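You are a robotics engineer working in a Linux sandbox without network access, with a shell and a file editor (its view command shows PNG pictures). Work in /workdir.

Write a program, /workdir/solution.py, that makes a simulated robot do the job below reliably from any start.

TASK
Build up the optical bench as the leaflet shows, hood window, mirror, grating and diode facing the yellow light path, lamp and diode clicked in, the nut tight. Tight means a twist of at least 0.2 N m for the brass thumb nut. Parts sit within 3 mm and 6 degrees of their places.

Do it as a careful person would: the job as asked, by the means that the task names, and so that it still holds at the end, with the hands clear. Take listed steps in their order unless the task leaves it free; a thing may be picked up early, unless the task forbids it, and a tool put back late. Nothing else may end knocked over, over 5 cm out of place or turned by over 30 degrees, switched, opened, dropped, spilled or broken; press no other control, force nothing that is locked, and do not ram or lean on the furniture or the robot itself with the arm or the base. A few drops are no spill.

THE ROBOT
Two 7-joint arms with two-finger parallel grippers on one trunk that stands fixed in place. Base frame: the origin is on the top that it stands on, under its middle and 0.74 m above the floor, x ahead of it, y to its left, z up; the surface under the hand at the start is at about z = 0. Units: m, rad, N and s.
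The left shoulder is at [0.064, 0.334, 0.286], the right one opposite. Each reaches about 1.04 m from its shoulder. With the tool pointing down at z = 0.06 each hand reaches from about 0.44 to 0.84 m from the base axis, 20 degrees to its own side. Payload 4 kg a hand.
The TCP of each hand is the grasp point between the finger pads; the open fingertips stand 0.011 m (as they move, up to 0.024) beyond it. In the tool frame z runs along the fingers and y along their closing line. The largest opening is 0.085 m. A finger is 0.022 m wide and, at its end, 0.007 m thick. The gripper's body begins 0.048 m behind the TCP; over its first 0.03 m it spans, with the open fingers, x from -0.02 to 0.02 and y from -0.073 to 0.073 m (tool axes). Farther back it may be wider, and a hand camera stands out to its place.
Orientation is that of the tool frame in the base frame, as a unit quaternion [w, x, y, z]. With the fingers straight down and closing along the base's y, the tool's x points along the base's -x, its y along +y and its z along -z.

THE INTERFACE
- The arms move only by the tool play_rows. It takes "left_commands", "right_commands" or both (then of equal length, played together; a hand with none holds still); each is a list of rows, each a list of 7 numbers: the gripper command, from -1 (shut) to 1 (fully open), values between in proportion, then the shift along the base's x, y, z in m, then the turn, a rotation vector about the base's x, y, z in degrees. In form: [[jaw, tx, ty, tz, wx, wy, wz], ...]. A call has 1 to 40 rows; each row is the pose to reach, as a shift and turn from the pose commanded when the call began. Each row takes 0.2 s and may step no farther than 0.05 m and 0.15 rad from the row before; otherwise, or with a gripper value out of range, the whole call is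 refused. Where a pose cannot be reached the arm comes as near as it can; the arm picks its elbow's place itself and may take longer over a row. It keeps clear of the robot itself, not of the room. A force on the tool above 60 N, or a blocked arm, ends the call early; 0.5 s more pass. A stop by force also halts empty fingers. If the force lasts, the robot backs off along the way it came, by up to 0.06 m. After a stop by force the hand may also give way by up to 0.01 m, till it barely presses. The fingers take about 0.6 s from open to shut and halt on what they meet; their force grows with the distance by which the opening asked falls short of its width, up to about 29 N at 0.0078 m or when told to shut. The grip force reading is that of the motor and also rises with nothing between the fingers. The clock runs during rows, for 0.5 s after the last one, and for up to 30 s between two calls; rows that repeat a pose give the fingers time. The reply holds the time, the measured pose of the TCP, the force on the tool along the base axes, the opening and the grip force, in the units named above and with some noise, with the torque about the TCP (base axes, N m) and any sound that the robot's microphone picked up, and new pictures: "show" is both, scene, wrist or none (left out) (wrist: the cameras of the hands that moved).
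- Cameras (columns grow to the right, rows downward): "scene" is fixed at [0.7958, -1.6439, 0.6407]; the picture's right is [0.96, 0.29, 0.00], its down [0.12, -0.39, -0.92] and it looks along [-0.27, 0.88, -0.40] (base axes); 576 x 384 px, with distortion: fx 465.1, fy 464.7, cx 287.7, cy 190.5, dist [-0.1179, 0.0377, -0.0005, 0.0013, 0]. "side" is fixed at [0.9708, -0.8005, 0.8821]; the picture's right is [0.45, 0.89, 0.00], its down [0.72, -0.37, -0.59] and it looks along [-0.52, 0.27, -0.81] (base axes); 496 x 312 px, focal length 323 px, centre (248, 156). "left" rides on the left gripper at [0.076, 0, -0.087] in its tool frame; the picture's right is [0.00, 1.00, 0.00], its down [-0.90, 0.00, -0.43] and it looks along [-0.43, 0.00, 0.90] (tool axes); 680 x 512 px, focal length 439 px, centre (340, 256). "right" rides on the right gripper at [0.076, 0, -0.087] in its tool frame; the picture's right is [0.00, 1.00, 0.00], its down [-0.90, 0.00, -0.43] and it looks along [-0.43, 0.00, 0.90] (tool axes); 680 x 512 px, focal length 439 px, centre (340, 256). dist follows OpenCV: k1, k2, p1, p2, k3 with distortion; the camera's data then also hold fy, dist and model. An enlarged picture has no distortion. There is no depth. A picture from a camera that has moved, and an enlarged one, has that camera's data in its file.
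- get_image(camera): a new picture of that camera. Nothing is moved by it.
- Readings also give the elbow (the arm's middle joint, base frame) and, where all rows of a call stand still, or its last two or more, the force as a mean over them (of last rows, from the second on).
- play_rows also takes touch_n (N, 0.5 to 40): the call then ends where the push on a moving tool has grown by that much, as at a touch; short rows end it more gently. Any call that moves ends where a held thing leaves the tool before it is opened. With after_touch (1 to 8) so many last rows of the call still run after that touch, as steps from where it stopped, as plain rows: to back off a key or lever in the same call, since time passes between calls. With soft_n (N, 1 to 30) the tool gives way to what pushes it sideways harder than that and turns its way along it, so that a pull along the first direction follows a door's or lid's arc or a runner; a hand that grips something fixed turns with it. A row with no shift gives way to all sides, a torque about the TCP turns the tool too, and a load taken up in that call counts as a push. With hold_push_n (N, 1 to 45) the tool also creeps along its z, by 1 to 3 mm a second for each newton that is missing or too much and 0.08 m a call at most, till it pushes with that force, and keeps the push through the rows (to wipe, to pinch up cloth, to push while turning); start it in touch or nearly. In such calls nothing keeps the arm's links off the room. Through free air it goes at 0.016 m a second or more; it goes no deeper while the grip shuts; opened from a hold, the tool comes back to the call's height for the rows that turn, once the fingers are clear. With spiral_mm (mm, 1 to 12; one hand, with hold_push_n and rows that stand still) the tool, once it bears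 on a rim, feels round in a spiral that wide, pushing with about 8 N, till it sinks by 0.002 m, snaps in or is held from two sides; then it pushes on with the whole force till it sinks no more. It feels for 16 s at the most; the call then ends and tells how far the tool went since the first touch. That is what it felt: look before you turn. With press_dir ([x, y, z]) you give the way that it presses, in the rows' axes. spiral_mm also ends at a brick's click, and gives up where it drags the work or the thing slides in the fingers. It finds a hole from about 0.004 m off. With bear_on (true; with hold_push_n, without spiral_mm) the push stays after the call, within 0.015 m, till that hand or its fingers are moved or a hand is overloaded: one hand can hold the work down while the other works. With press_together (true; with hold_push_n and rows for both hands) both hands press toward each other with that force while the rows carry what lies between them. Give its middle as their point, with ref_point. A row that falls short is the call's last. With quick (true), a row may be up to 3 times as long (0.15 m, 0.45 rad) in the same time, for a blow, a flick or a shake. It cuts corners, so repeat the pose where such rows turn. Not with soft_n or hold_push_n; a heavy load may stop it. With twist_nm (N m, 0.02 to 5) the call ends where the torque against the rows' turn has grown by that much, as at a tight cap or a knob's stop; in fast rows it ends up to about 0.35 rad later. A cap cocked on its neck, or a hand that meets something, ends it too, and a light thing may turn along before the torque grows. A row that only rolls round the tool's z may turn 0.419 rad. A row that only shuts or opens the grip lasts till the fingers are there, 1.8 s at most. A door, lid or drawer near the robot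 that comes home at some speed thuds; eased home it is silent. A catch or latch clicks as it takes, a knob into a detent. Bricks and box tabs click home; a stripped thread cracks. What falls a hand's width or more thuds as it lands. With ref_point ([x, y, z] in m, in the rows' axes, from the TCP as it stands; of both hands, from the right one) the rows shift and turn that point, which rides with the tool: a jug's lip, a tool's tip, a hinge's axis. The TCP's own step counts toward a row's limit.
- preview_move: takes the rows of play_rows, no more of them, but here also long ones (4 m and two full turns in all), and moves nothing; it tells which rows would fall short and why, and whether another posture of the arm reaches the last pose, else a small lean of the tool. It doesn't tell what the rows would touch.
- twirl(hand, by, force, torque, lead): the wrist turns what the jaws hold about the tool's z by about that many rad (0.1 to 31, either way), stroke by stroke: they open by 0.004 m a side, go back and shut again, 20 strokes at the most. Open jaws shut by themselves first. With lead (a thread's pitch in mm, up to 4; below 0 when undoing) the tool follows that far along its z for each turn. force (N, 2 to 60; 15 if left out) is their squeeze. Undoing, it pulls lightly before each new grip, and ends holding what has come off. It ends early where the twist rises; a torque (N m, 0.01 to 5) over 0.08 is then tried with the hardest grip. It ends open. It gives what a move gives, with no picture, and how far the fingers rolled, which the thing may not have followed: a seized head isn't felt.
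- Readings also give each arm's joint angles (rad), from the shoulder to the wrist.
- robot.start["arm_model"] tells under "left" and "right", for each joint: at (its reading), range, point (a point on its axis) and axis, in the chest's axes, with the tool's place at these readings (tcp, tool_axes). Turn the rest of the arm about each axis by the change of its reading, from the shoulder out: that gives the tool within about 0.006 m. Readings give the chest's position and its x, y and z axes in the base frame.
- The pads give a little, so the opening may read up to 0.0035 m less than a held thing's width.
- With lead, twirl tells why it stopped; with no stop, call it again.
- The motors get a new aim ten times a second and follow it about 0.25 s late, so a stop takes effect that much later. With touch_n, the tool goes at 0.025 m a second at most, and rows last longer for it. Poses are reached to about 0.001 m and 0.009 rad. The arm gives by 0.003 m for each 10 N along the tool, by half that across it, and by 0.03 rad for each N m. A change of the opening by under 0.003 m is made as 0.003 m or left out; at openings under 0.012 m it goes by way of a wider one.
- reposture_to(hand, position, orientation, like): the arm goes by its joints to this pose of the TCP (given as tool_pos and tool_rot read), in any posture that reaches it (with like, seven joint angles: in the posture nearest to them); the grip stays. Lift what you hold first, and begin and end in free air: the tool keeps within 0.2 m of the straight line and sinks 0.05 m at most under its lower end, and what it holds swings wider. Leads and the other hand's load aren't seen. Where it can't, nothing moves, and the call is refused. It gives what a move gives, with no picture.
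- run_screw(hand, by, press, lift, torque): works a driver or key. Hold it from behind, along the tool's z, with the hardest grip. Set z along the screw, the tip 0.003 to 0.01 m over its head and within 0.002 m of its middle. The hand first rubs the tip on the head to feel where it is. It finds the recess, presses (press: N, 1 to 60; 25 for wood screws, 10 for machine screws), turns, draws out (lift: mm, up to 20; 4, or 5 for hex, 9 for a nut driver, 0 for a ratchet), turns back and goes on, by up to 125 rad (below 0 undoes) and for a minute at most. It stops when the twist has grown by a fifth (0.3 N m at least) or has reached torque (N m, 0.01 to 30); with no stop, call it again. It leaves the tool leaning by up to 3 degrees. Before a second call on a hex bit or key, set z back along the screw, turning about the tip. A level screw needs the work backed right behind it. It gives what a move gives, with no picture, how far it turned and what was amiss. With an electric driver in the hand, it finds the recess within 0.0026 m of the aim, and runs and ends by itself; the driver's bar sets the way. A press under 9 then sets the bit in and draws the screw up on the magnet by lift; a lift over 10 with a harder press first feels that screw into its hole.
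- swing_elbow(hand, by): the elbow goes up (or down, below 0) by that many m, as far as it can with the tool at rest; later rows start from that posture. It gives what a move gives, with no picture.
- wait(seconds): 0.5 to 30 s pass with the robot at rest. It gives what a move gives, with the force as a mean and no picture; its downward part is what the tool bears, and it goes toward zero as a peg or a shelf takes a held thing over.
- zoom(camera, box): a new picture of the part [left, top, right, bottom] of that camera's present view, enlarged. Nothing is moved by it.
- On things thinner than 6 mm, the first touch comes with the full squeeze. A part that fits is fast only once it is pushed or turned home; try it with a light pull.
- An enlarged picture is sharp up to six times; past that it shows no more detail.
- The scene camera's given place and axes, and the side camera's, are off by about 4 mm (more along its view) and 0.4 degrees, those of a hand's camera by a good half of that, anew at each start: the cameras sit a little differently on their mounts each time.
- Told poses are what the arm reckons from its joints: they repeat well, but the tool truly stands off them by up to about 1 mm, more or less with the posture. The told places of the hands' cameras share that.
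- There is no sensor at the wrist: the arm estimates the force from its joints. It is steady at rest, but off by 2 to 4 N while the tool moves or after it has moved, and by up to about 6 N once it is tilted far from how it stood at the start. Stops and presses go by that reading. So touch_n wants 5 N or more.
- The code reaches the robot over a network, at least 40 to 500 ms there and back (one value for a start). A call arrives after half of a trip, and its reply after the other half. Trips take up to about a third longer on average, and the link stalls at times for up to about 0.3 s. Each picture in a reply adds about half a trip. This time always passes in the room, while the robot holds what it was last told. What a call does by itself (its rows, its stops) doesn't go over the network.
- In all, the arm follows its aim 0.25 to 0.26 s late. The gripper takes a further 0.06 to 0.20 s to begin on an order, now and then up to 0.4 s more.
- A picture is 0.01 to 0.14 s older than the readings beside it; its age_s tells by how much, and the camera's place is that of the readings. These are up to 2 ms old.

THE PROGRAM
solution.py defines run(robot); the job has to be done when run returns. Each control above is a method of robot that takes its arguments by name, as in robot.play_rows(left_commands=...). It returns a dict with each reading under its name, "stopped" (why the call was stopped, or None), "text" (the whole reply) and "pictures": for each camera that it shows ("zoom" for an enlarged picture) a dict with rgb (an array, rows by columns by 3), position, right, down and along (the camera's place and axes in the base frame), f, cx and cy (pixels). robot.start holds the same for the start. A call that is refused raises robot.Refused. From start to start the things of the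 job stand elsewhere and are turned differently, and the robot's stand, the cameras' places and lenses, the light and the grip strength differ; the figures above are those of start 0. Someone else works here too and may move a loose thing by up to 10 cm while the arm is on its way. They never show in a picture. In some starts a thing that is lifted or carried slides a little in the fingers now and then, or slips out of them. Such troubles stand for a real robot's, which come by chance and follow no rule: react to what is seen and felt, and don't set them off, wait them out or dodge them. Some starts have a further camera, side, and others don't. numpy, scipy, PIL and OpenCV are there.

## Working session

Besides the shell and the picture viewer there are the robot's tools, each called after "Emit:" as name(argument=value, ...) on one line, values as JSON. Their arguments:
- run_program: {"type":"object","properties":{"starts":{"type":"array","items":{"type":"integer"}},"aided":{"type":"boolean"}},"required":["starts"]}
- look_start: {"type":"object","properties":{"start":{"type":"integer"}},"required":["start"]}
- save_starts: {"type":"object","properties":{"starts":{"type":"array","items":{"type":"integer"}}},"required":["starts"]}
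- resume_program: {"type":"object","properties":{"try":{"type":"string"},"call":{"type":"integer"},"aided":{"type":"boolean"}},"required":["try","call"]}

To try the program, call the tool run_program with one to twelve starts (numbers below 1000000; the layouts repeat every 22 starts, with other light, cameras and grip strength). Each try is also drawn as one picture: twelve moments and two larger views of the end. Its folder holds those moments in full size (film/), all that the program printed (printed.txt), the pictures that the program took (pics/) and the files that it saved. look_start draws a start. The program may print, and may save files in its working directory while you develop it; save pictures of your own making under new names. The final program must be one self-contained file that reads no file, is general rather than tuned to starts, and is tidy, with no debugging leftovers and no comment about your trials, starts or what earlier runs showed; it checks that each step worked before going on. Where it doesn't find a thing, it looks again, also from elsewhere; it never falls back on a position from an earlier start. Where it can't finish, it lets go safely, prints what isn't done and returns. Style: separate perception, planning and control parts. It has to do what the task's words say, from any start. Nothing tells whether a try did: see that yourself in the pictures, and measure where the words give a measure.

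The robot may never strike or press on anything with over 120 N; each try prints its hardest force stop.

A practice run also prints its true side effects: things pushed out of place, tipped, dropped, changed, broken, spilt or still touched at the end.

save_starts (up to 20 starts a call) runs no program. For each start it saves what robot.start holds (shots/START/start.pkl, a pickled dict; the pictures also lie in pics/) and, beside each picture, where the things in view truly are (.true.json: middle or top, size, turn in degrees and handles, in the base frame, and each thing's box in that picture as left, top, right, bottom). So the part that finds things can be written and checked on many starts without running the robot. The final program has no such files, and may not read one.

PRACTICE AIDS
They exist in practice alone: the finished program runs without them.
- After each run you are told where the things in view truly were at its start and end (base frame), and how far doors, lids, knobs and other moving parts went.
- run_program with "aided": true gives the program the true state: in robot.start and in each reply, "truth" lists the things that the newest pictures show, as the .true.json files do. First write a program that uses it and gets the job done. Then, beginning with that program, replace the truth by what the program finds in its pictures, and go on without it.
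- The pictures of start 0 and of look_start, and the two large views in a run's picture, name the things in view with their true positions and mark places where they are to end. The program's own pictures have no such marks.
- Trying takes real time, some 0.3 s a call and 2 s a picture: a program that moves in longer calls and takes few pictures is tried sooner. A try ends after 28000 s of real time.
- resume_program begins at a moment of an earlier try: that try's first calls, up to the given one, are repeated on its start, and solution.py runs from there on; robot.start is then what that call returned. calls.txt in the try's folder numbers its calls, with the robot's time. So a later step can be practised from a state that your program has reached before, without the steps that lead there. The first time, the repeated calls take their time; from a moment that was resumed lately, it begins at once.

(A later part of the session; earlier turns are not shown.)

Emit:
run_program(starts=[5,7,8,9,10,11,12,13,14,15,16,17], aided=true)

```text
start 5: the program ran to its end; ended at 49 s after 33 calls; force stops 0; side effects: none; picture: runs/010_start5/film.png
truly, at the start (base frame, m): optical bench middle [0.42, -0.566, 0.031], turned -35.0 degrees; red lens holder middle [0.378, -0.298, 0.007], turned -33.0 degrees; brass slit plate middle [0.333, -0.334, 0.028], turned 53.0 degrees; blue mirror holder middle [0.609, -0.583, 0.024], turned -105.0 degrees; green grating holder middle [0.562, -0.755, 0.01], turned 30.0 degrees; flow cell middle [0.751, -0.683, 0.022], turned 18.0 degrees; lamp hood middle [0.168, -0.489, 0.033], turned -31.0 degrees; diode board middle [0.682, -0.611, 0.009], turned 84.0 degrees; deuterium lamp middle [0.188, -0.311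, 0.021], turned 48.0 degrees; brass thumb nut middle [0.643, -0.81, 0.008], turned -105.0 degrees; scrap tray middle [0.395, -0.143, 0.011], turned -45.0 degrees; pump leaflet middle [0.422, 0.21, 0.133], turned -45.0 degrees; steel head block middle [0.16, 0.134, 0.023], turned -45.0 degrees; wash housing middle [0.197, 0.171, 0.015], turned -45.0 degrees; optics leaflet middle [0.658, -0.326, 0.133], turned -54.0 degrees; clamp bar middle [0.126, 0.1, 0.013], turned -45.0 degrees
truly, at the end (base frame, m): optical bench middle [0.42, -0.566, 0.031], turned -35.0 degrees; red lens holder middle [0.378, -0.298, 0.007], turned -33.0 degrees; brass slit plate middle [0.333, -0.334, 0.028], turned 53.0 degrees; blue mirror holder middle [0.609, -0.583, 0.024], turned -105.0 degrees; green grating holder middle [0.562, -0.755, 0.01], turned 30.0 degrees; flow cell middle [0.751, -0.683, 0.022], turned 18.0 degrees; lamp hood middle [0.168, -0.489, 0.033], turned -31.0 degrees; diode board middle [0.682, -0.611, 0.009], turned 84.0 degrees; deuterium lamp middle [0.188, -0.311, 0.021], turned 48.0 degrees; brass thumb nut middle [0.643, -0.81, 0.008], turned -105.0 degrees
dict_keys(['stopped', 'text', 'every row is in reach', 'truth', 'pictures'])
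0 6 2.4s dq 0.70 min q6 1.21 dev [ 0.7  0.5  0.2 -0.3] miss 1.7  every row is in reach
1 9 3.2s dq 1.41 min q6 1.21 dev [ 0.1  0.1 -0.1  0.1] miss 0.5  
2 15 4.2s dq 0.93 min q6 1.37 dev [-0.3 -0.3  0.1 -0.1] miss 1.2  
3 10 3.9s dq 0.42 min q6 0.99 dev [-0.1 -0.2  0.1 -0.1] miss 1.1  
4 16 5.2s dq 1.59 min q6 0.99 dev [-0.7 -0.7 -0.   0. ] miss 1.2  
5 13 4.2s dq 1.07 min q6 1.46 dev [ 0.1  0.3 -0.2  0.1] miss 0.9  
6 19 5.4s dq 1.36 min q6 1.45 dev [-0.3 -0.1 -0.   0.2] miss 0.8  
REF row 7 steps farther than a row can; nothing moved
7 21 0.0s dq 1.15 min q6 0.98 dev [ 1.2 -0.1  0.5  0.9] miss 455.9 ref 
8 21 5.3s dq 1.64 min q6 0.99 dev [ 0.4  0.3  0.1 -0.1] miss 0.7  
121.53973317146301 10:16:33

start 7: the program ran to its end; ended at 58 s after 33 calls; force stops 0; side effects: none; picture: runs/010_start7/film.png
truly, at the start (base frame, m): optical bench middle [0.477, -0.624, 0.031], turned -49.0 degrees; red lens holder middle [0.246, -0.36, 0.007], turned -160.0 degrees; brass slit plate middle [0.397, -0.451, 0.028], turned 45.0 degrees; blue mirror holder middle [0.597, -0.736, 0.02], turned -162.0 degrees; green grating holder middle [0.67, -0.672, 0.02], turned -51.0 degrees; flow cell middle [0.824, -0.792, 0.017], turned 2.0 degrees; lamp hood middle [0.371, -0.289, 0.021], turned -44.0 degrees; diode board middle [0.691, -0.845, 0.016], turned -124.0 degrees; deuterium lamp middle [0.412, -0.422, 0.021], turned 133.0 degrees; brass thumb nut middle [0.725, -0.767, 0.012], turned -3.0 degrees; lamp caddy middle [0.343, -0.442, 0.009], turned -45.0 degrees; pump leaflet middle [0.493, 0.139, 0.133], turned -45.0 degrees; scrap tray middle [0.465, -0.214, 0.011], turned -45.0 degrees; optics leaflet middle [0.737, -0.393, 0.133], turned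 -44.0 degrees; wash housing middle [0.267, 0.1, 0.015], turned -45.0 degrees; mirror caddy middle [0.688, -0.83, 0.009], turned -41.0 degrees
truly, at the end (base frame, m): optical bench middle [0.477, -0.624, 0.031], turned -49.0 degrees; red lens holder middle [0.246, -0.36, 0.007], turned -160.0 degrees; brass slit plate middle [0.397, -0.451, 0.028], turned 45.0 degrees; blue mirror holder middle [0.597, -0.736, 0.02], turned -162.0 degrees; green grating holder middle [0.67, -0.672, 0.02], turned -51.0 degrees; flow cell middle [0.824, -0.792, 0.017], turned 2.0 degrees; lamp hood middle [0.371, -0.289, 0.021], turned -44.0 degrees; diode board middle [0.691, -0.845, 0.016], turned -124.0 degrees; deuterium lamp middle [0.412, -0.422, 0.021], turned 133.0 degrees; brass thumb nut middle [0.725, -0.767, 0.012], turned -3.0 degrees; lamp caddy middle [0.343, -0.442, 0.009], turned -45.0 degrees; scrap tray middle [0.465, -0.214, 0.011], turned -45.0 degrees; clamp bar middle [0.197, 0.03, 0.013], turned -45.0 degrees
dict_keys(['stopped', 'text', 'every row is in reach', 'truth', 'pictures'])
0 5 2.5s dq 0.62 min q6 1.17 dev [ 0.6  0.6  0.  -0. ] miss 0.8  every row is in reach
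1 23 6.4s dq 2.33 min q6 1.18 dev [-0.1 -0.1  0.  -0. ] miss 0.7  
2 9 4.4s dq 1.40 min q6 1.39 dev [-0.1 -0.2  0.1 -0.1] miss 2.0  
3 13 4.4s dq 1.57 min q6 1.30 dev [-0.5 -0.5  0.   0. ] miss 0.4  
4 12 4.2s dq 1.08 min q6 1.30 dev [-0.  -0.1  0.  -0. ] miss 0.6  
5 16 5.7s dq 1.30 min q6 1.36 dev [ 0.1  0.1 -0.   0. ] miss 1.4  
6 9 4.4s dq 0.88 min q6 1.54 dev [ 0.2  0.2  0.  -0.1] miss 1.7  
7 13 4.7s dq 1.41 min q6 1.53 dev [ 0.   0.1 -0.1  0. ] miss 0.7  
REF row 1 steps farther than a row can; nothing moved
8 36 0.0s dq 2.26 min q6 1.29 dev [-2.2 -0.2 -0.8 -2.3] miss 614.9 ref right hand would fall short: row 27, 28, 29, 30, 31, 32, 33, 34, 35, 36 (row 27: joint 6, 7 at its end (1 is at the shoulder); short by 0.003 m and 0.
124.02975392341614 10:18:40

start 8: the program ran to its end; ended at 54 s after 36 calls; force stops 0; side effects: none; picture: runs/010_start8/film.png
truly, at the start (base frame, m): optical bench middle [0.484, -0.515, 0.031], turned -51.0 degrees; red lens holder middle [0.182, -0.342, 0.02], turned -80.0 degrees; brass slit plate middle [0.372, -0.317, 0.028], turned 38.0 degrees; blue mirror holder middle [0.705, -0.761, 0.01], turned 132.0 degrees; green grating holder middle [0.583, -0.665, 0.028], turned -138.0 degrees; flow cell middle [0.674, -0.664, 0.025], turned -48.0 degrees; lamp hood middle [0.3, -0.232, 0.041], turned -13.0 degrees; diode board middle [0.641, -0.582, 0.012], turned 38.0 degrees; deuterium lamp middle [0.265, -0.441, 0.013], turned 44.0 degrees; brass thumb nut middle [0.686, -0.792, 0.008], turned 60.0 degrees; scrap tray middle [0.395, -0.143, 0.011], turned -45.0 degrees; optics leaflet middle [0.642, -0.348, 0.133], turned -45.0 degrees; pump leaflet middle [0.422, 0.21, 0.133], turned -45.0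 degrees; lamp caddy middle [0.319, -0.301, 0.009], turned -52.0 degrees; mirror caddy middle [0.643, -0.681, 0.009], turned -48.0 degrees; steel head block middle [0.16, 0.134, 0.023], turned -45.0 degrees
truly, at the end (base frame, m): optical bench middle [0.484, -0.515, 0.031], turned -51.0 degrees; red lens holder middle [0.182, -0.342, 0.02], turned -80.0 degrees; brass slit plate middle [0.372, -0.317, 0.028], turned 38.0 degrees; blue mirror holder middle [0.705, -0.761, 0.01], turned 132.0 degrees; green grating holder middle [0.583, -0.665, 0.028], turned -138.0 degrees; flow cell middle [0.674, -0.664, 0.025], turned -48.0 degrees; lamp hood middle [0.3, -0.232, 0.041], turned -13.0 degrees; diode board middle [0.641, -0.582, 0.012], turned 38.0 degrees; deuterium lamp middle [0.265, -0.441, 0.013], turned 44.0 degrees; brass thumb nut middle [0.686, -0.792, 0.008], turned 60.0 degrees; optics leaflet middle [0.642, -0.348, 0.133], turned -45.0 degrees; lamp caddy middle [0.319, -0.301, 0.009], turned -52.0 degrees; mirror caddy middle [0.643, -0.681, 0.009], turned -48.0 degrees
dict_keys(['stopped', 'text', 'every row is in reach', 'truth', 'pictures'])
0 8 2.4s dq 1.40 min q6 1.51 dev [ 0.2  0.3 -0.1  0.1] miss 0.9  every row is in reach
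1 28 6.4s dq 1.53 min q6 1.39 dev [-0.3 -0.5  0.2 -0.2] miss 0.9  right hand would fall short: row 27, 28 (row 27: joint 6, 7 at its end (1 is at the shoulder); short by 0.006 m and 1.344 rad; another posture of the 
2 10 3.5s dq 1.22 min q6 1.19 dev [ 0.1  0.1 -0.1  0. ] miss 1.6  
3 11 3.7s dq 0.86 min q6 1.11 dev [-0.1 -0.1 -0.1  0.1] miss 1.3  
4 15 3.9s dq 1.17 min q6 1.16 dev [-0.4 -0.6  0.2 -0.2] miss 0.7  
REF row 1 steps farther than a row can; nothing moved
5 33 0.0s dq 2.34 min q6 1.44 dev [ 1.5 -0.   0.4  2.3] miss 750.4 ref right hand would fall short: row 27, 28, 29, 30, 31, 32, 33 (row 27: joint 6 at its end (1 is at the shoulder); short by 0.018 m and 5.498 rad; anothe
6 19 4.7s dq 1.53 min q6 1.46 dev [ 0.5  0.3  0.  -0.2] miss 0.8  
REF row 1 steps farther than a row can; nothing moved
7 26 0.0s dq 1.61 min q6 1.58 dev [-1.4  0.  -0.4 -1.6] miss 662.2 ref 
8 10 2.9s dq 1.01 min q6 1.59 dev [-0.2 -0.4  0.2 -0.2] miss 0.8  
124.48048281669617 10:18:40

start 9: the program ran to its end; ended at 45 s after 32 calls; force stops 0; side effects: none; picture: runs/010_start9/film.png
truly, at the start (base frame, m): optical bench middle [0.495, -0.647, 0.031], turned -122.0 degrees; red lens holder middle [0.383, -0.546, 0.02], turned -56.0 degrees; brass slit plate middle [0.421, -0.428, 0.028], turned 45.0 degrees; blue mirror holder middle [0.677, -0.69, 0.028], turned -5.0 degrees; green grating holder middle [0.596, -0.766, 0.02], turned -94.0 degrees; flow cell middle [0.742, -0.738, 0.025], turned -61.0 degrees; lamp hood middle [0.341, -0.329, 0.041], turned 180.0 degrees; diode board middle [0.765, -0.832, 0.01], turned -65.0 degrees; deuterium lamp middle [0.444, -0.351, 0.012], turned -4.0 degrees; brass thumb nut middle [0.676, -0.841, 0.011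], turned -95.0 degrees; pump leaflet middle [0.493, 0.139, 0.133], turned -45.0 degrees; scrap tray middle [0.465, -0.214, 0.011], turned -45.0 degrees; lamp caddy middle [0.366, -0.419, 0.009], turned -45.0 degrees; optics leaflet middle [0.732, -0.402, 0.133], turned -43.0 degrees; wash housing middle [0.267, 0.1, 0.015], turned -45.0 degrees; steel head block middle [0.231, 0.064, 0.023], turned -45.0 degrees
truly, at the end (base frame, m): optical bench middle [0.495, -0.647, 0.031], turned -122.0 degrees; red lens holder middle [0.383, -0.546, 0.02], turned -56.0 degrees; brass slit plate middle [0.421, -0.428, 0.028], turned 45.0 degrees; blue mirror holder middle [0.677, -0.69, 0.028], turned -5.0 degrees; green grating holder middle [0.596, -0.766, 0.02], turned -94.0 degrees; flow cell middle [0.742, -0.738, 0.025], turned -61.0 degrees; lamp hood middle [0.341, -0.329, 0.041], turned 180.0 degrees; diode board middle [0.765, -0.832, 0.01], turned -65.0 degrees; deuterium lamp middle [0.444, -0.351, 0.012], turned -4.0 degrees; brass thumb nut middle [0.676, -0.841, 0.011], turned -95.0 degrees; lamp caddy middle [0.366, -0.419, 0.009], turned -45.0 degrees; scrap tray middle [0.465, -0.214, 0.011], turned -45.0 degrees
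dict_keys(['stopped', 'text', 'every row is in reach', 'truth', 'pictures'])
0 4 1.9s dq 0.47 min q6 1.17 dev [ 0.3  0.3 -0.   0. ] miss 0.8  every row is in reach
1 23 5.6s dq 2.31 min q6 1.17 dev [-0.  -0.1  0.  -0. ] miss 0.6  
2 9 2.8s dq 1.32 min q6 1.43 dev [-0.1 -0.2  0.2 -0.1] miss 1.5  
3 13 3.8s dq 1.48 min q6 1.26 dev [-0.5 -0.5  0.  -0. ] miss 0.8  
4 12 3.5s dq 1.20 min q6 1.27 dev [-0. -0.  0. -0.] miss 0.8  
5 16 4.4s dq 1.25 min q6 1.38 dev [ 0.   0.1 -0.   0. ] miss 1.0  
6 9 3.2s dq 0.96 min q6 1.51 dev [ 0.2  0.1  0.  -0.1] miss 0.6  
REF row 1 steps farther than a row can; nothing moved
7 21 0.0s dq 1.79 min q6 1.28 dev [-0.5  0.1  0.1 -1.8] miss 624.9 ref 
8 18 4.7s dq 1.58 min q6 1.23 dev [-0.4 -0.2 -0.1  0.2] miss 1.2  
109.15788125991821 10:17:17

start 10: the program ran to its end; ended at 62 s after 35 calls; force stops 0; side effects: none; picture: runs/010_start10/film.png
truly, at the start (base frame, m): optical bench middle [0.537, -0.601, 0.031], turned -152.0 degrees; red lens holder middle [0.441, -0.491, 0.02], turned 0.0 degrees; brass slit plate middle [0.424, -0.395, 0.028], turned 54.0 degrees; blue mirror holder middle [0.666, -0.713, 0.028], turned 65.0 degrees; green grating holder middle [0.615, -0.797, 0.01], turned 78.0 degrees; flow cell middle [0.833, -0.774, 0.017], turned 37.0 degrees; lamp hood middle [0.318, -0.319, 0.041], turned -172.0 degrees; diode board middle [0.742, -0.874, 0.009], turned -45.0 degrees; deuterium lamp middle [0.26, -0.416, 0.017], turned -88.0 degrees; brass thumb nut middle [0.685, -0.663, 0.011], turned -55.0 degrees; pump leaflet middle [0.493, 0.139, 0.133], turned -45.0 degrees; steel head block middle [0.231, 0.064, 0.023], turned -45.0 degrees; wash housing middle [0.267, 0.1, 0.015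], turned -45.0 degrees; scrap tray middle [0.465, -0.214, 0.011], turned -45.0 degrees; clamp bar middle [0.197, 0.03, 0.013], turned -45.0 degrees; lamp caddy middle [0.369, -0.394, 0.009], turned -36.0 degrees
truly, at the end (base frame, m): optical bench middle [0.537, -0.601, 0.031], turned -152.0 degrees; red lens holder middle [0.441, -0.491, 0.02], turned 0.0 degrees; brass slit plate middle [0.424, -0.395, 0.028], turned 54.0 degrees; blue mirror holder middle [0.666, -0.713, 0.028], turned 65.0 degrees; green grating holder middle [0.615, -0.797, 0.01], turned 78.0 degrees; flow cell middle [0.833, -0.774, 0.017], turned 37.0 degrees; lamp hood middle [0.318, -0.319, 0.041], turned -172.0 degrees; diode board middle [0.742, -0.874, 0.009], turned -45.0 degrees; deuterium lamp middle [0.26, -0.416, 0.017], turned -88.0 degrees; brass thumb nut middle [0.685, -0.663, 0.011], turned -55.0 degrees; scrap tray middle [0.465, -0.214, 0.011], turned -45.0 degrees; lamp caddy middle [0.369, -0.394, 0.009], turned -36.0 degrees; optics leaflet middle [0.732, -0.412, 0.133], turned -43.0 degrees
dict_keys(['stopped', 'text', 'every row is in reach', 'truth', 'pictures'])
0 9 3.4s dq 0.87 min q6 1.19 dev [ 0.4  0.7 -0.3  0.3] miss 0.5  every row is in reach
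1 9 3.6s dq 0.71 min q6 1.19 dev [-0.2 -0.1 -0.   0.1] miss 0.8  
REF row 8 steps farther than a row can; nothing moved
2 25 0.0s dq 2.44 min q6 1.27 dev [-0.6 -0.1 -0.2 -2.4] miss 338.4 ref 
3 11 3.6s dq 1.20 min q6 1.34 dev [-0.2 -0.2 -0.   0. ] miss 0.7  
4 23 6.2s dq 1.77 min q6 1.27 dev [ 0.1  0.3 -0.3  0.1] miss 0.2  
5 15 4.5s dq 1.21 min q6 1.32 dev [ 0.5  0.6 -0.1  0.1] miss 1.3  
REF row 1 steps farther than a row can; nothing moved
6 22 0.0s dq 1.28 min q6 1.44 dev [-0.9  0.5 -0.5 -1.3] miss 390.6 ref 
7 27 7.0s dq 2.61 min q6 1.66 dev [ 0.1  0.2 -0.1  0. ] miss 0.5  right hand would fall short: row 27 (row 27: joint 6 at its end (1 is at the shoulder); short by 0.011 m and 5.253 rad; another posture of the arm rea
REF row 4 steps farther than a row can; nothing moved
8 28 0.0s dq 2.29 min q6 1.54 dev [-1.1  0.2 -0.4 -2.3] miss 595.8 ref right hand would fall short: row 26, 27, 28 (row 26: joint 6, 7 at its end (1 is at the shoulder); short by 0.005 m and 1.745 rad; another posture of 
151.8927481174469 10:17:09

start 11: the program ran to its end; ended at 59 s after 36 calls; force stops 0; side effects: none; picture: runs/010_start11/film.png
truly, at the start (base frame, m): optical bench middle [0.485, -0.549, 0.031], turned -125.0 degrees; red lens holder middle [0.373, -0.307, 0.02], turned 166.0 degrees; brass slit plate middle [0.326, -0.345, 0.028], turned 51.0 degrees; blue mirror holder middle [0.75, -0.732, 0.02], turned 146.0 degrees; green grating holder middle [0.538, -0.657, 0.02], turned 141.0 degrees; flow cell middle [0.672, -0.676, 0.025], turned -45.0 degrees; lamp hood middle [0.304, -0.262, 0.033], turned -122.0 degrees; diode board middle [0.671, -0.594, 0.006], turned -90.0 degrees; deuterium lamp middle [0.243, -0.402, 0.019],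 turned -22.0 degrees; brass thumb nut middle [0.649, -0.812, 0.008], turned -137.0 degrees; scrap tray middle [0.395, -0.143, 0.011], turned -45.0 degrees; mirror caddy middle [0.642, -0.694, 0.009], turned -45.0 degrees; optics leaflet middle [0.651, -0.334, 0.133], turned -51.0 degrees; pump leaflet middle [0.422, 0.21, 0.133], turned -45.0 degrees; lamp caddy middle [0.271, -0.342, 0.009], turned -39.0 degrees; manifold lid middle [0.847, -0.581, 0.028], turned -135.0 degrees
truly, at the end (base frame, m): optical bench middle [0.485, -0.549, 0.031], turned -125.0 degrees; red lens holder middle [0.373, -0.307, 0.02], turned 166.0 degrees; brass slit plate middle [0.326, -0.345, 0.028], turned 51.0 degrees; blue mirror holder middle [0.75, -0.732, 0.02], turned 146.0 degrees; green grating holder middle [0.538, -0.657, 0.02], turned 141.0 degrees; flow cell middle [0.672, -0.676, 0.025], turned -45.0 degrees; lamp hood middle [0.304, -0.262, 0.033], turned -122.0 degrees; diode board middle [0.671, -0.594, 0.006], turned -90.0 degrees; deuterium lamp middle [0.243, -0.402, 0.019], turned -22.0 degrees; brass thumb nut middle [0.649, -0.812, 0.008], turned -137.0 degrees; optics leaflet middle [0.651, -0.334, 0.133], turned -51.0 degrees; mirror caddy middle [0.642, -0.694, 0.009], turned -45.0 degrees; lamp caddy middle [0.271, -0.342, 0.009], turned -39.0 degrees
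dict_keys(['stopped', 'text', 'every row is in reach', 'truth', 'pictures'])
0 6 2.3s dq 0.57 min q6 1.34 dev [ 0.4  0.5 -0.1  0.1] miss 0.8  every row is in reach
1 28 6.6s dq 2.42 min q6 1.35 dev [-0.4 -0.6  0.2 -0.2] miss 0.8  right hand would fall short: row 26, 27, 28 (row 26: joint 6, 7 at its end (1 is at the shoulder); short by 0.005 m and 1.501 rad; another posture of 
2 7 2.4s dq 0.86 min q6 1.17 dev [ 0.4  0.3  0.1 -0.2] miss 0.2  
3 13 3.8s dq 1.17 min q6 1.05 dev [ 0.1  0.2 -0.1  0.1] miss 0.7  
REF row 21 steps farther than a row can; nothing moved
4 28 0.0s dq 2.26 min q6 1.06 dev [ 1.1  0.2 -0.2  2.3] miss 622.2 ref 
5 12 4.1s dq 0.96 min q6 1.51 dev [-0.1 -0.2  0.1 -0.1] miss 1.1  
REF row 1 steps farther than a row can; nothing moved
6 40 0.0s dq 3.19 min q6 1.48 dev [-1.9 -0.2 -0.3 -3.2] miss 652.3 ref right hand would fall short: row 27, 28, 29, 30, 31, 32, 33, 34, 35, 36, 37, 38, 39, 40 (row 27: joint 6, 7 at its end (1 is at the shoulder); short b
7 14 3.9s dq 0.84 min q6 1.47 dev [ 0.1  0.4 -0.3  0.1] miss 0.5  
8 10 3.0s dq 0.73 min q6 1.47 dev [ 0.2  0.4 -0.2  0.1] miss 0.8  
131.08706736564636 10:18:45

start 12: the program ran to its end; ended at 48 s after 33 calls; force stops 0; side effects: none; picture: runs/010_start12/film.png
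truly, at the start (base frame, m): optical bench middle [0.46, -0.555, 0.031], turned -125.0 degrees; red lens holder middle [0.289, -0.459, 0.02], turned 106.0 degrees; brass slit plate middle [0.35, -0.357, 0.028], turned 45.0 degrees; blue mirror holder middle [0.521, -0.673, 0.02], turned 179.0 degrees; green grating holder middle [0.583, -0.762, 0.024], turned 146.0 degrees; flow cell middle [0.674, -0.684, 0.025], turned -47.0 degrees; lamp hood middle [0.339, -0.208, 0.029], turned -19.0 degrees; diode board middle [0.598, -0.652, 0.014], turned 127.0 degrees; deuterium lamp middle [0.357, -0.288, 0.012], turned 69.0 degrees; brass thumb nut middle [0.768, -0.701, 0.008], turned 135.0 degrees; scrap tray middle [0.399, -0.136, 0.011], turned -45.0 degrees; pump leaflet middle [0.422, 0.21, 0.133], turned -45.0 degrees; optics leaflet middle [0.662, -0.315, 0.133], turned -39.0 degrees; lamp caddy middle [0.296, -0.348, 0.009], turned -45.0 degrees; mirror caddy middle [0.644, -0.702, 0.009], turned -47.0 degrees
truly, at the end (base frame, m): optical bench middle [0.46, -0.555, 0.031], turned -125.0 degrees; red lens holder middle [0.289, -0.459, 0.02], turned 106.0 degrees; brass slit plate middle [0.35, -0.357, 0.028], turned 45.0 degrees; blue mirror holder middle [0.521, -0.673, 0.02], turned 179.0 degrees; green grating holder middle [0.583, -0.762, 0.024], turned 146.0 degrees; flow cell middle [0.674, -0.684, 0.025], turned -47.0 degrees; lamp hood middle [0.339, -0.208, 0.029], turned -19.0 degrees; diode board middle [0.598, -0.652, 0.014], turned 127.0 degrees; deuterium lamp middle [0.357, -0.288, 0.012], turned 69.0 degrees; brass thumb nut middle [0.768, -0.701, 0.008], turned 135.0 degrees
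dict_keys(['stopped', 'text', 'every row is in reach', 'truth', 'pictures'])
0 4 2.0s dq 0.55 min q6 1.20 dev [ 0.2  0.2  0.  -0.1] miss 0.8  every row is in reach
1 9 2.8s dq 1.53 min q6 1.21 dev [ 0.1  0.2 -0.1  0.1] miss 0.4  
2 15 3.8s dq 0.88 min q6 1.39 dev [-0.2 -0.3  0.1 -0.1] miss 0.6  
3 10 3.0s dq 0.41 min q6 1.02 dev [-0.1 -0.1  0.1 -0.1] miss 0.8  
4 16 4.2s dq 1.44 min q6 1.03 dev [-0.6 -0.6  0.  -0. ] miss 0.5  
5 13 4.2s dq 0.97 min q6 1.39 dev [ 0.1  0.2 -0.2  0.1] miss 2.1  
6 18 5.2s dq 1.31 min q6 1.40 dev [-0.3 -0.1 -0.   0.1] miss 1.6  
7 21 5.3s dq 1.06 min q6 0.94 dev [ 0.4  0.5 -0.1  0.1] miss 0.6  
8 23 5.4s dq 1.78 min q6 0.95 dev [ 0.6  0.7 -0.   0.1] miss 1.0  
120.88378047943115 10:16:43

start 13: the program ran to its end; ended at 57 s after 36 calls; force stops 0; side effects: none; picture: runs/010_start13/film.png
truly, at the start (base frame, m): optical bench middle [0.464, 0.534, 0.031], turned 53.0 degrees; red lens holder middle [0.581, 0.744, 0.02], turned 149.0 degrees; brass slit plate middle [0.674, 0.617, 0.028], turned -40.0 degrees; blue mirror holder middle [0.404, 0.341, 0.028], turned -154.0 degrees; green grating holder middle [0.291, 0.225, 0.02], turned 79.0 degrees; flow cell middle [0.345, 0.321, 0.025], turned -137.0 degrees; lamp hood middle [0.768, 0.809, 0.021], turned 136.0 degrees; diode board middle [0.169, 0.361, 0.006], turned -2.0 degrees; deuterium lamp middle [0.651, 0.684, 0.02], turned 26.0 degrees; brass thumb nut middle [0.247, 0.41, 0.008], turned 62.0 degrees; manifold tank middle [0.276, -0.026, 0.056], turned -135.0 degrees; manifold lid middle [0.409, 0.143, 0.028], turned 135.0 degrees; tube rack middle [0.214, 0.069, 0.038], turned -135.0 degrees; manifold leaflet middle [0.429, -0.217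, 0.133], turned -135.0 degrees; mirror caddy middle [0.328, 0.351, 0.009], turned -137.0 degrees; optics leaflet middle [0.675, 0.322, 0.133], turned -139.0 degrees
truly, at the end (base frame, m): optical bench middle [0.464, 0.534, 0.031], turned 53.0 degrees; red lens holder middle [0.581, 0.744, 0.02], turned 149.0 degrees; brass slit plate middle [0.674, 0.617, 0.028], turned -40.0 degrees; blue mirror holder middle [0.404, 0.341, 0.028], turned -154.0 degrees; green grating holder middle [0.291, 0.225, 0.02], turned 79.0 degrees; flow cell middle [0.345, 0.321, 0.025], turned -137.0 degrees; lamp hood middle [0.768, 0.809, 0.021], turned 136.0 degrees; diode board middle [0.169, 0.361, 0.006], turned -2.0 degrees; deuterium lamp middle [0.651, 0.684, 0.02], turned 26.0 degrees; brass thumb nut middle [0.247, 0.41, 0.008], turned 62.0 degrees; mirror caddy middle [0.328, 0.351, 0.009], turned -137.0 degrees
dict_keys(['stopped', 'text', 'every row is in reach', 'truth', 'pictures'])
0 7 2.4s dq 1.03 min q6 1.05 dev [ 0.9  0.6  0.4 -0.5] miss 0.7  every row is in reach
1 9 3.5s dq 1.20 min q6 1.06 dev [-0.4 -0.6  0.2 -0.2] miss 1.2  
2 11 3.3s dq 1.39 min q6 1.63 dev [ 0.1  0.1 -0.1  0. ] miss 0.8  
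REF row 18 steps farther than a row can; nothing moved
3 32 0.0s dq 2.19 min q6 1.41 dev [-1.7 -0.1 -0.3 -2.2] miss 531.9 ref 
4 22 6.1s dq 1.44 min q6 1.23 dev [ 0.3  0.7 -0.6  0.3] miss 1.2  
5 16 4.2s dq 0.97 min q6 1.25 dev [-0.2 -0.4  0.2 -0.2] miss 0.4  
6 8 3.3s dq 0.55 min q6 1.60 dev [ 0.   0.1 -0.   0. ] miss 1.3  
REF row 8 steps farther than a row can; nothing moved
7 25 0.0s dq 1.72 min q6 1.45 dev [1.3 0.1 0.5 1.7] miss 599.9 ref 
8 12 3.5s dq 1.11 min q6 1.46 dev [ 0.3  0.3  0.  -0. ] miss 1.0  
126.48063540458679 10:18:32

start 14: the program ran to its end; ended at 61 s after 33 calls; force stops 0; side effects: none; picture: runs/010_start14/film.png
truly, at the start (base frame, m): optical bench middle [0.404, -0.554, 0.031], turned -120.0 degrees; red lens holder middle [0.361, -0.383, 0.028], turned -146.0 degrees; brass slit plate middle [0.365, -0.339, 0.028], turned 40.0 degrees; blue mirror holder middle [0.686, -0.794, 0.02], turned -39.0 degrees; green grating holder middle [0.531, -0.737, 0.01], turned -180.0 degrees; flow cell middle [0.724, -0.712, 0.025], turned 41.0 degrees; lamp hood middle [0.297, -0.24, 0.041], turned 137.0 degrees; diode board middle [0.695, -0.633, 0.01], turned 45.0 degrees; deuterium lamp middle [0.258, -0.403, 0.012], turned -92.0 degrees; brass thumb nut middle [0.601, -0.589, 0.008], turned 104.0 degrees; pump leaflet middle [0.422, 0.21, 0.133], turned -45.0 degrees; scrap tray middle [0.395, -0.143, 0.011], turned -45.0 degrees; mirror caddy middle [0.642, -0.694, 0.009], turned -45.0 degrees; steel head block middle [0.16, 0.134, 0.023], turned -45.0 degrees; wash housing middle [0.197, 0.171, 0.015], turned -45.0 degrees; optics leaflet middle [0.639, -0.349, 0.133], turned -41.0 degrees
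truly, at the end (base frame, m): optical bench middle [0.404, -0.554, 0.031], turned -120.0 degrees; red lens holder middle [0.361, -0.383, 0.028], turned -146.0 degrees; brass slit plate middle [0.365, -0.339, 0.028], turned 40.0 degrees; blue mirror holder middle [0.686, -0.794, 0.02], turned -39.0 degrees; green grating holder middle [0.531, -0.737, 0.01], turned -180.0 degrees; flow cell middle [0.724, -0.712, 0.025], turned 41.0 degrees; lamp hood middle [0.297, -0.24, 0.041], turned 137.0 degrees; diode board middle [0.695, -0.633, 0.01], turned 45.0 degrees; deuterium lamp middle [0.258, -0.403, 0.012], turned -92.0 degrees; brass thumb nut middle [0.601, -0.589, 0.008], turned 104.0 degrees; scrap tray middle [0.395, -0.143, 0.011], turned -45.0 degrees; optics leaflet middle [0.639, -0.349, 0.133], turned -41.0 degrees; lamp caddy middle [0.311, -0.325, 0.009], turned -50.0 degrees; pump leaflet middle [0.422, 0.21, 0.133], turned -45.0 degrees
dict_keys(['stopped', 'text', 'every row is in reach', 'truth', 'pictures'])
0 6 2.4s dq 0.62 min q6 1.32 dev [ 0.3  0.3 -0.   0. ] miss 0.6  every row is in reach
REF row 15 steps farther than a row can; nothing moved
1 26 0.0s dq 2.39 min q6 1.33 dev [-0.4  0.3 -0.2 -2.4] miss 354.8 ref 
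2 14 4.1s dq 0.84 min q6 1.64 dev [-0.4 -0.5  0.1 -0.1] miss 0.8  
3 23 5.8s dq 1.36 min q6 0.96 dev [ 0.4  0.7 -0.4  0.3] miss 0.5  
4 11 3.5s dq 0.65 min q6 0.97 dev [-0.2 -0.2  0.  -0. ] miss 0.7  
5 18 5.5s dq 0.96 min q6 1.48 dev [ 0.1  0.3 -0.2  0.1] miss 1.8  
6 16 5.1s dq 1.22 min q6 1.68 dev [ 0.8  0.7  0.  -0.1] miss 1.6  
8 12 3.5s dq 1.41 min q6 1.18 dev [-0.1 -0.1  0.  -0. ] miss 0.7  
133.2901153564453 10:17:45

start 15: the program ran to its end; ended at 53 s after 33 calls; force stops 0; side effects: none; picture: runs/010_start15/film.png
truly, at the start (base frame, m): optical bench middle [0.2, -0.391, 0.031], turned -83.0 degrees; red lens holder middle [0.229, -0.237, 0.028], turned 63.0 degrees; brass slit plate middle [0.204, -0.207, 0.028], turned -1.0 degrees; blue mirror holder middle [0.214, -0.591, 0.028], turned 174.0 degrees; green grating holder middle [0.185, -0.776, 0.01], turned -113.0 degrees; flow cell middle [0.212, -0.651, 0.025], turned -96.0 degrees; lamp hood middle [0.162, 0.012, 0.025], turned -77.0 degrees; diode board middle [0.081, -0.717, 0.006], turned 77.0 degrees; deuterium lamp middle [0.299, -0.212, 0.013], turned 155.0 degrees; brass thumb nut middle [0.158, -0.545, 0.011], turned 142.0 degrees; scrap tray middle [0.378, -0.08, 0.011], turned -90.0 degrees; mirror caddy middle [0.178, -0.64, 0.009], turned -96.0 degrees; pump leaflet middle [0.647, 0.15, 0.133], turned -90.0 degrees; lamp caddy middle [0.173, -0.161, 0.009], turned -91.0 degrees; steel head block middle [0.408, 0.282, 0.023], turned -90.0 degrees; worn seal middle [0.316, 0.268, 0.013], turned -90.0 degrees
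truly, at the end (base frame, m): optical bench middle [0.2, -0.391, 0.031], turned -83.0 degrees; red lens holder middle [0.229, -0.237, 0.028], turned 63.0 degrees; brass slit plate middle [0.204, -0.207, 0.028], turned -1.0 degrees; blue mirror holder middle [0.214, -0.591, 0.028], turned 174.0 degrees; green grating holder middle [0.185, -0.776, 0.01], turned -113.0 degrees; flow cell middle [0.212, -0.651, 0.025], turned -96.0 degrees; lamp hood middle [0.162, 0.012, 0.025], turned -77.0 degrees; diode board middle [0.081, -0.717, 0.006], turned 77.0 degrees; deuterium lamp middle [0.299, -0.212, 0.013], turned 155.0 degrees; brass thumb nut middle [0.158, -0.545, 0.011], turned 142.0 degrees; manifold lid middle [0.388, -0.71, 0.028], turned 180.0 degrees; manifold tank middle [0.413, -0.923, 0.056], turned -90.0 degrees; optics leaflet middle [0.453, -0.392, 0.133], turned -91.0 degrees; tube rack middle [0.303, -0.9, 0.038], turned -90.0 degrees; manifold leaflet middle [0.657, -0.95, 0.133], turned -90.0 degrees; mirror caddy middle [0.178, -0.64, 0.009], turned -96.0 degrees
dict_keys(['stopped', 'text', 'every row is in reach', 'truth', 'pictures'])
0 6 2.4s dq 0.39 min q6 1.46 dev [ 0.1  0.1  0.  -0.1] miss 0.7  every row is in reach
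1 26 6.1s dq 2.00 min q6 1.51 dev [-0.3 -0.5  0.2 -0.2] miss 1.4  
2 9 3.5s dq 1.20 min q6 1.64 dev [ 0.1  0.2 -0.   0. ] miss 1.5  
REF row 9 steps farther than a row can; nothing moved
3 23 0.0s dq 2.00 min q6 1.46 dev [-2.   0.6 -0.3  0.2] miss 562.2 ref 
4 17 4.3s dq 0.81 min q6 1.19 dev [-0.1 -0.  -0.   0. ] miss 1.1  
5 11 3.9s dq 0.77 min q6 1.19 dev [-0.2 -0.2  0.1 -0.1] miss 1.5  
6 22 6.0s dq 2.13 min q6 1.28 dev [ 0.8  0.9 -0.2  0.2] miss 1.2  
7 12 5.0s dq 0.84 min q6 1.29 dev [ 0.3  0.   0.  -0.2] miss 1.8  
8 13 4.3s dq 1.33 min q6 1.57 dev [-0. -0. -0.  0.] miss 2.0  
123.57366800308228 10:17:43

start 16: the program ran to its end; ended at 68 s after 36 calls; force stops 0; side effects: none; picture: runs/010_start16/film.png
truly, at the start (base frame, m): optical bench middle [0.431, 0.571, 0.031], turned 147.0 degrees; red lens holder middle [0.532, 0.671, 0.02], turned -135.0 degrees; brass slit plate middle [0.697, 0.637, 0.028], turned -21.0 degrees; blue mirror holder middle [0.285, 0.457, 0.02], turned 111.0 degrees; green grating holder middle [0.212, 0.384, 0.02], turned 42.0 degrees; flow cell middle [0.408, 0.339, 0.02], turned -134.0 degrees; lamp hood middle [0.642, 0.579, 0.033], turned -171.0 degrees; diode board middle [0.267, 0.244, 0.01], turned -134.0 degrees; deuterium lamp middle [0.615, 0.748, 0.016], turned 97.0 degrees; brass thumb nut middle [0.357, 0.298, 0.008], turned 129.0 degrees; manifold tank middle [0.276, -0.026, 0.056], turned -135.0 degrees; manifold lid middle [0.409, 0.143, 0.028], turned 135.0 degrees; manifold leaflet middle [0.429, -0.217, 0.133], turned -135.0 degrees; tube rack middle [0.214, 0.069, 0.038], turned -135.0 degrees; lamp caddy middle [0.683, 0.69, 0.009], turned -111.0 degrees; optics leaflet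 middle [0.647, 0.349, 0.133], turned -135.0 degrees
truly, at the end (base frame, m): optical bench middle [0.431, 0.571, 0.031], turned 147.0 degrees; red lens holder middle [0.532, 0.671, 0.02], turned -135.0 degrees; brass slit plate middle [0.697, 0.637, 0.028], turned -21.0 degrees; blue mirror holder middle [0.285, 0.457, 0.02], turned 111.0 degrees; green grating holder middle [0.212, 0.384, 0.02], turned 42.0 degrees; flow cell middle [0.408, 0.339, 0.02], turned -134.0 degrees; lamp hood middle [0.642, 0.579, 0.033], turned -171.0 degrees; diode board middle [0.267, 0.244, 0.01], turned -134.0 degrees; deuterium lamp middle [0.615, 0.748, 0.016], turned 97.0 degrees; brass thumb nut middle [0.357, 0.298, 0.008], turned 129.0 degrees; mirror caddy middle [0.295, 0.348, 0.009], turned -135.0 degrees
dict_keys(['stopped', 'text', 'every row is in reach', 'truth', 'pictures'])
0 4 2.4s dq 0.51 min q6 1.42 dev [ 0.2  0.2 -0.1  0.1] miss 0.9  every row is in reach
1 10 4.2s dq 1.02 min q6 1.44 dev [ 0.5  0.1  0.1 -0.4] miss 0.4  
REF row 19 steps farther than a row can; nothing moved
2 36 0.0s dq 2.29 min q6 1.62 dev [-2.   0.1 -0.4 -2.3] miss 361.5 ref left hand would fall short: row 26, 27, 28, 29, 30, 31, 32, 33, 34, 35, 36 (row 26: joint 6, 7 at its end (1 is at the shoulder); short by 0.004 m and
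3 13 5.4s dq 0.91 min q6 1.44 dev [ 0.1  0.3 -0.2  0.1] miss 1.0  
4 9 4.6s dq 0.91 min q6 1.46 dev [ 0.2  0.3 -0.   0.1] miss 1.8  
5 12 5.1s dq 0.98 min q6 1.26 dev [ 0.2  0.5 -0.3  0.2] miss 1.1  
REF row 9 steps farther than a row can; nothing moved
6 30 0.0s dq 1.90 min q6 1.27 dev [-1.9  0.  -0.4 -1.6] miss 725.9 ref left hand would fall short: row 26, 27, 28, 29, 30 (row 26: joint 6, 7 at its end (1 is at the shoulder); short by 0.003 m and 0.244 rad; another post
7 14 5.7s dq 1.25 min q6 0.88 dev [ 0.5  0.7 -0.3  0.2] miss 0.9  
8 22 6.5s dq 1.61 min q6 0.90 dev [ 0.5  0.4  0.  -0. ] miss 0.2  
158.16370058059692 10:17:16

start 17: the program ran to its end; ended at 58 s after 35 calls; force stops 0; side effects: none; picture: runs/010_start17/film.png
truly, at the start (base frame, m): optical bench middle [0.448, -0.593, 0.031], turned -124.0 degrees; red lens holder middle [0.35, -0.392, 0.028], turned 58.0 degrees; brass slit plate middle [0.363, -0.363, 0.028], turned 68.0 degrees; blue mirror holder middle [0.533, -0.704, 0.02], turned 96.0 degrees; green grating holder middle [0.597, -0.658, 0.028], turned -141.0 degrees; flow cell middle [0.75, -0.708, 0.025], turned -113.0 degrees; lamp hood middle [0.234, -0.383, 0.041], turned -74.0 degrees; diode board middle [0.707, -0.647, 0.017], turned -141.0 degrees; deuterium lamp middle [0.342, -0.301, 0.017], turned 22.0 degrees; brass thumb nut middle [0.611, -0.718, 0.016], turned 49.0 degrees; lamp caddy middle [0.309, -0.376, 0.009], turned -22.0 degrees; optics leaflet middle [0.642, -0.352, 0.133], turned -43.0 degrees; scrap tray middle [0.395, -0.143, 0.011], turned -45.0 degrees; pump leaflet middle [0.422, 0.21, 0.133], turned -45.0 degrees; steel head block middle [0.16, 0.134, 0.023], turned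 -45.0 degrees; wash housing middle [0.197, 0.171, 0.015], turned -45.0 degrees
truly, at the end (base frame, m): optical bench middle [0.448, -0.593, 0.031], turned -124.0 degrees; red lens holder middle [0.35, -0.392, 0.028], turned 58.0 degrees; brass slit plate middle [0.363, -0.363, 0.028], turned 68.0 degrees; blue mirror holder middle [0.533, -0.704, 0.02], turned 96.0 degrees; green grating holder middle [0.597, -0.658, 0.028], turned -141.0 degrees; flow cell middle [0.75, -0.708, 0.025], turned -113.0 degrees; lamp hood middle [0.234, -0.383, 0.041], turned -74.0 degrees; diode board middle [0.707, -0.647, 0.017], turned -141.0 degrees; deuterium lamp middle [0.342, -0.301, 0.017], turned 22.0 degrees; brass thumb nut middle [0.611, -0.718, 0.016], turned 49.0 degrees; optics leaflet middle [0.642, -0.352, 0.133], turned -43.0 degrees; manifold lid middle [0.847, -0.581, 0.028], turned -135.0 degrees; mirror caddy middle [0.656, -0.677, 0.009], turned -51.0 degrees
dict_keys(['stopped', 'text', 'every row is in reach', 'truth', 'pictures'])
0 5 2.2s dq 1.07 min q6 1.18 dev [ 1.   0.8  0.2 -0.3] miss 0.6  every row is in reach
1 12 3.7s dq 0.93 min q6 1.19 dev [-0.1 -0.2  0.1 -0.1] miss 1.4  
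2 17 4.7s dq 1.14 min q6 1.43 dev [-0.8 -0.4 -0.2  0.4] miss 1.6  
3 16 5.2s dq 1.69 min q6 1.06 dev [ 0.3  0.6 -0.4  0.2] miss 3.1  
4 13 3.9s dq 0.82 min q6 1.08 dev [-0.1 -0.3  0.1 -0.1] miss 0.6  
5 30 7.4s dq 2.18 min q6 1.61 dev [ 0.2  0.5 -0.3  0.1] miss 0.6  right hand would fall short: row 26, 27, 28, 29, 30 (row 26: joint 6 at its end (1 is at the shoulder); short by 0.018 m and 5.219 rad; another postur
6 12 3.9s dq 1.01 min q6 1.62 dev [ 0.3  0.3  0.  -0. ] miss 0.4  
REF row 1 steps farther than a row can; nothing moved
7 24 0.0s dq 1.84 min q6 1.55 dev [-0.8  0.3  0.  -1.8] miss 300.5 ref 
8 11 3.7s dq 0.80 min q6 1.30 dev [-0.  -0.1  0.  -0. ] miss 1.6  
131.2222979068756 10:17:50
```

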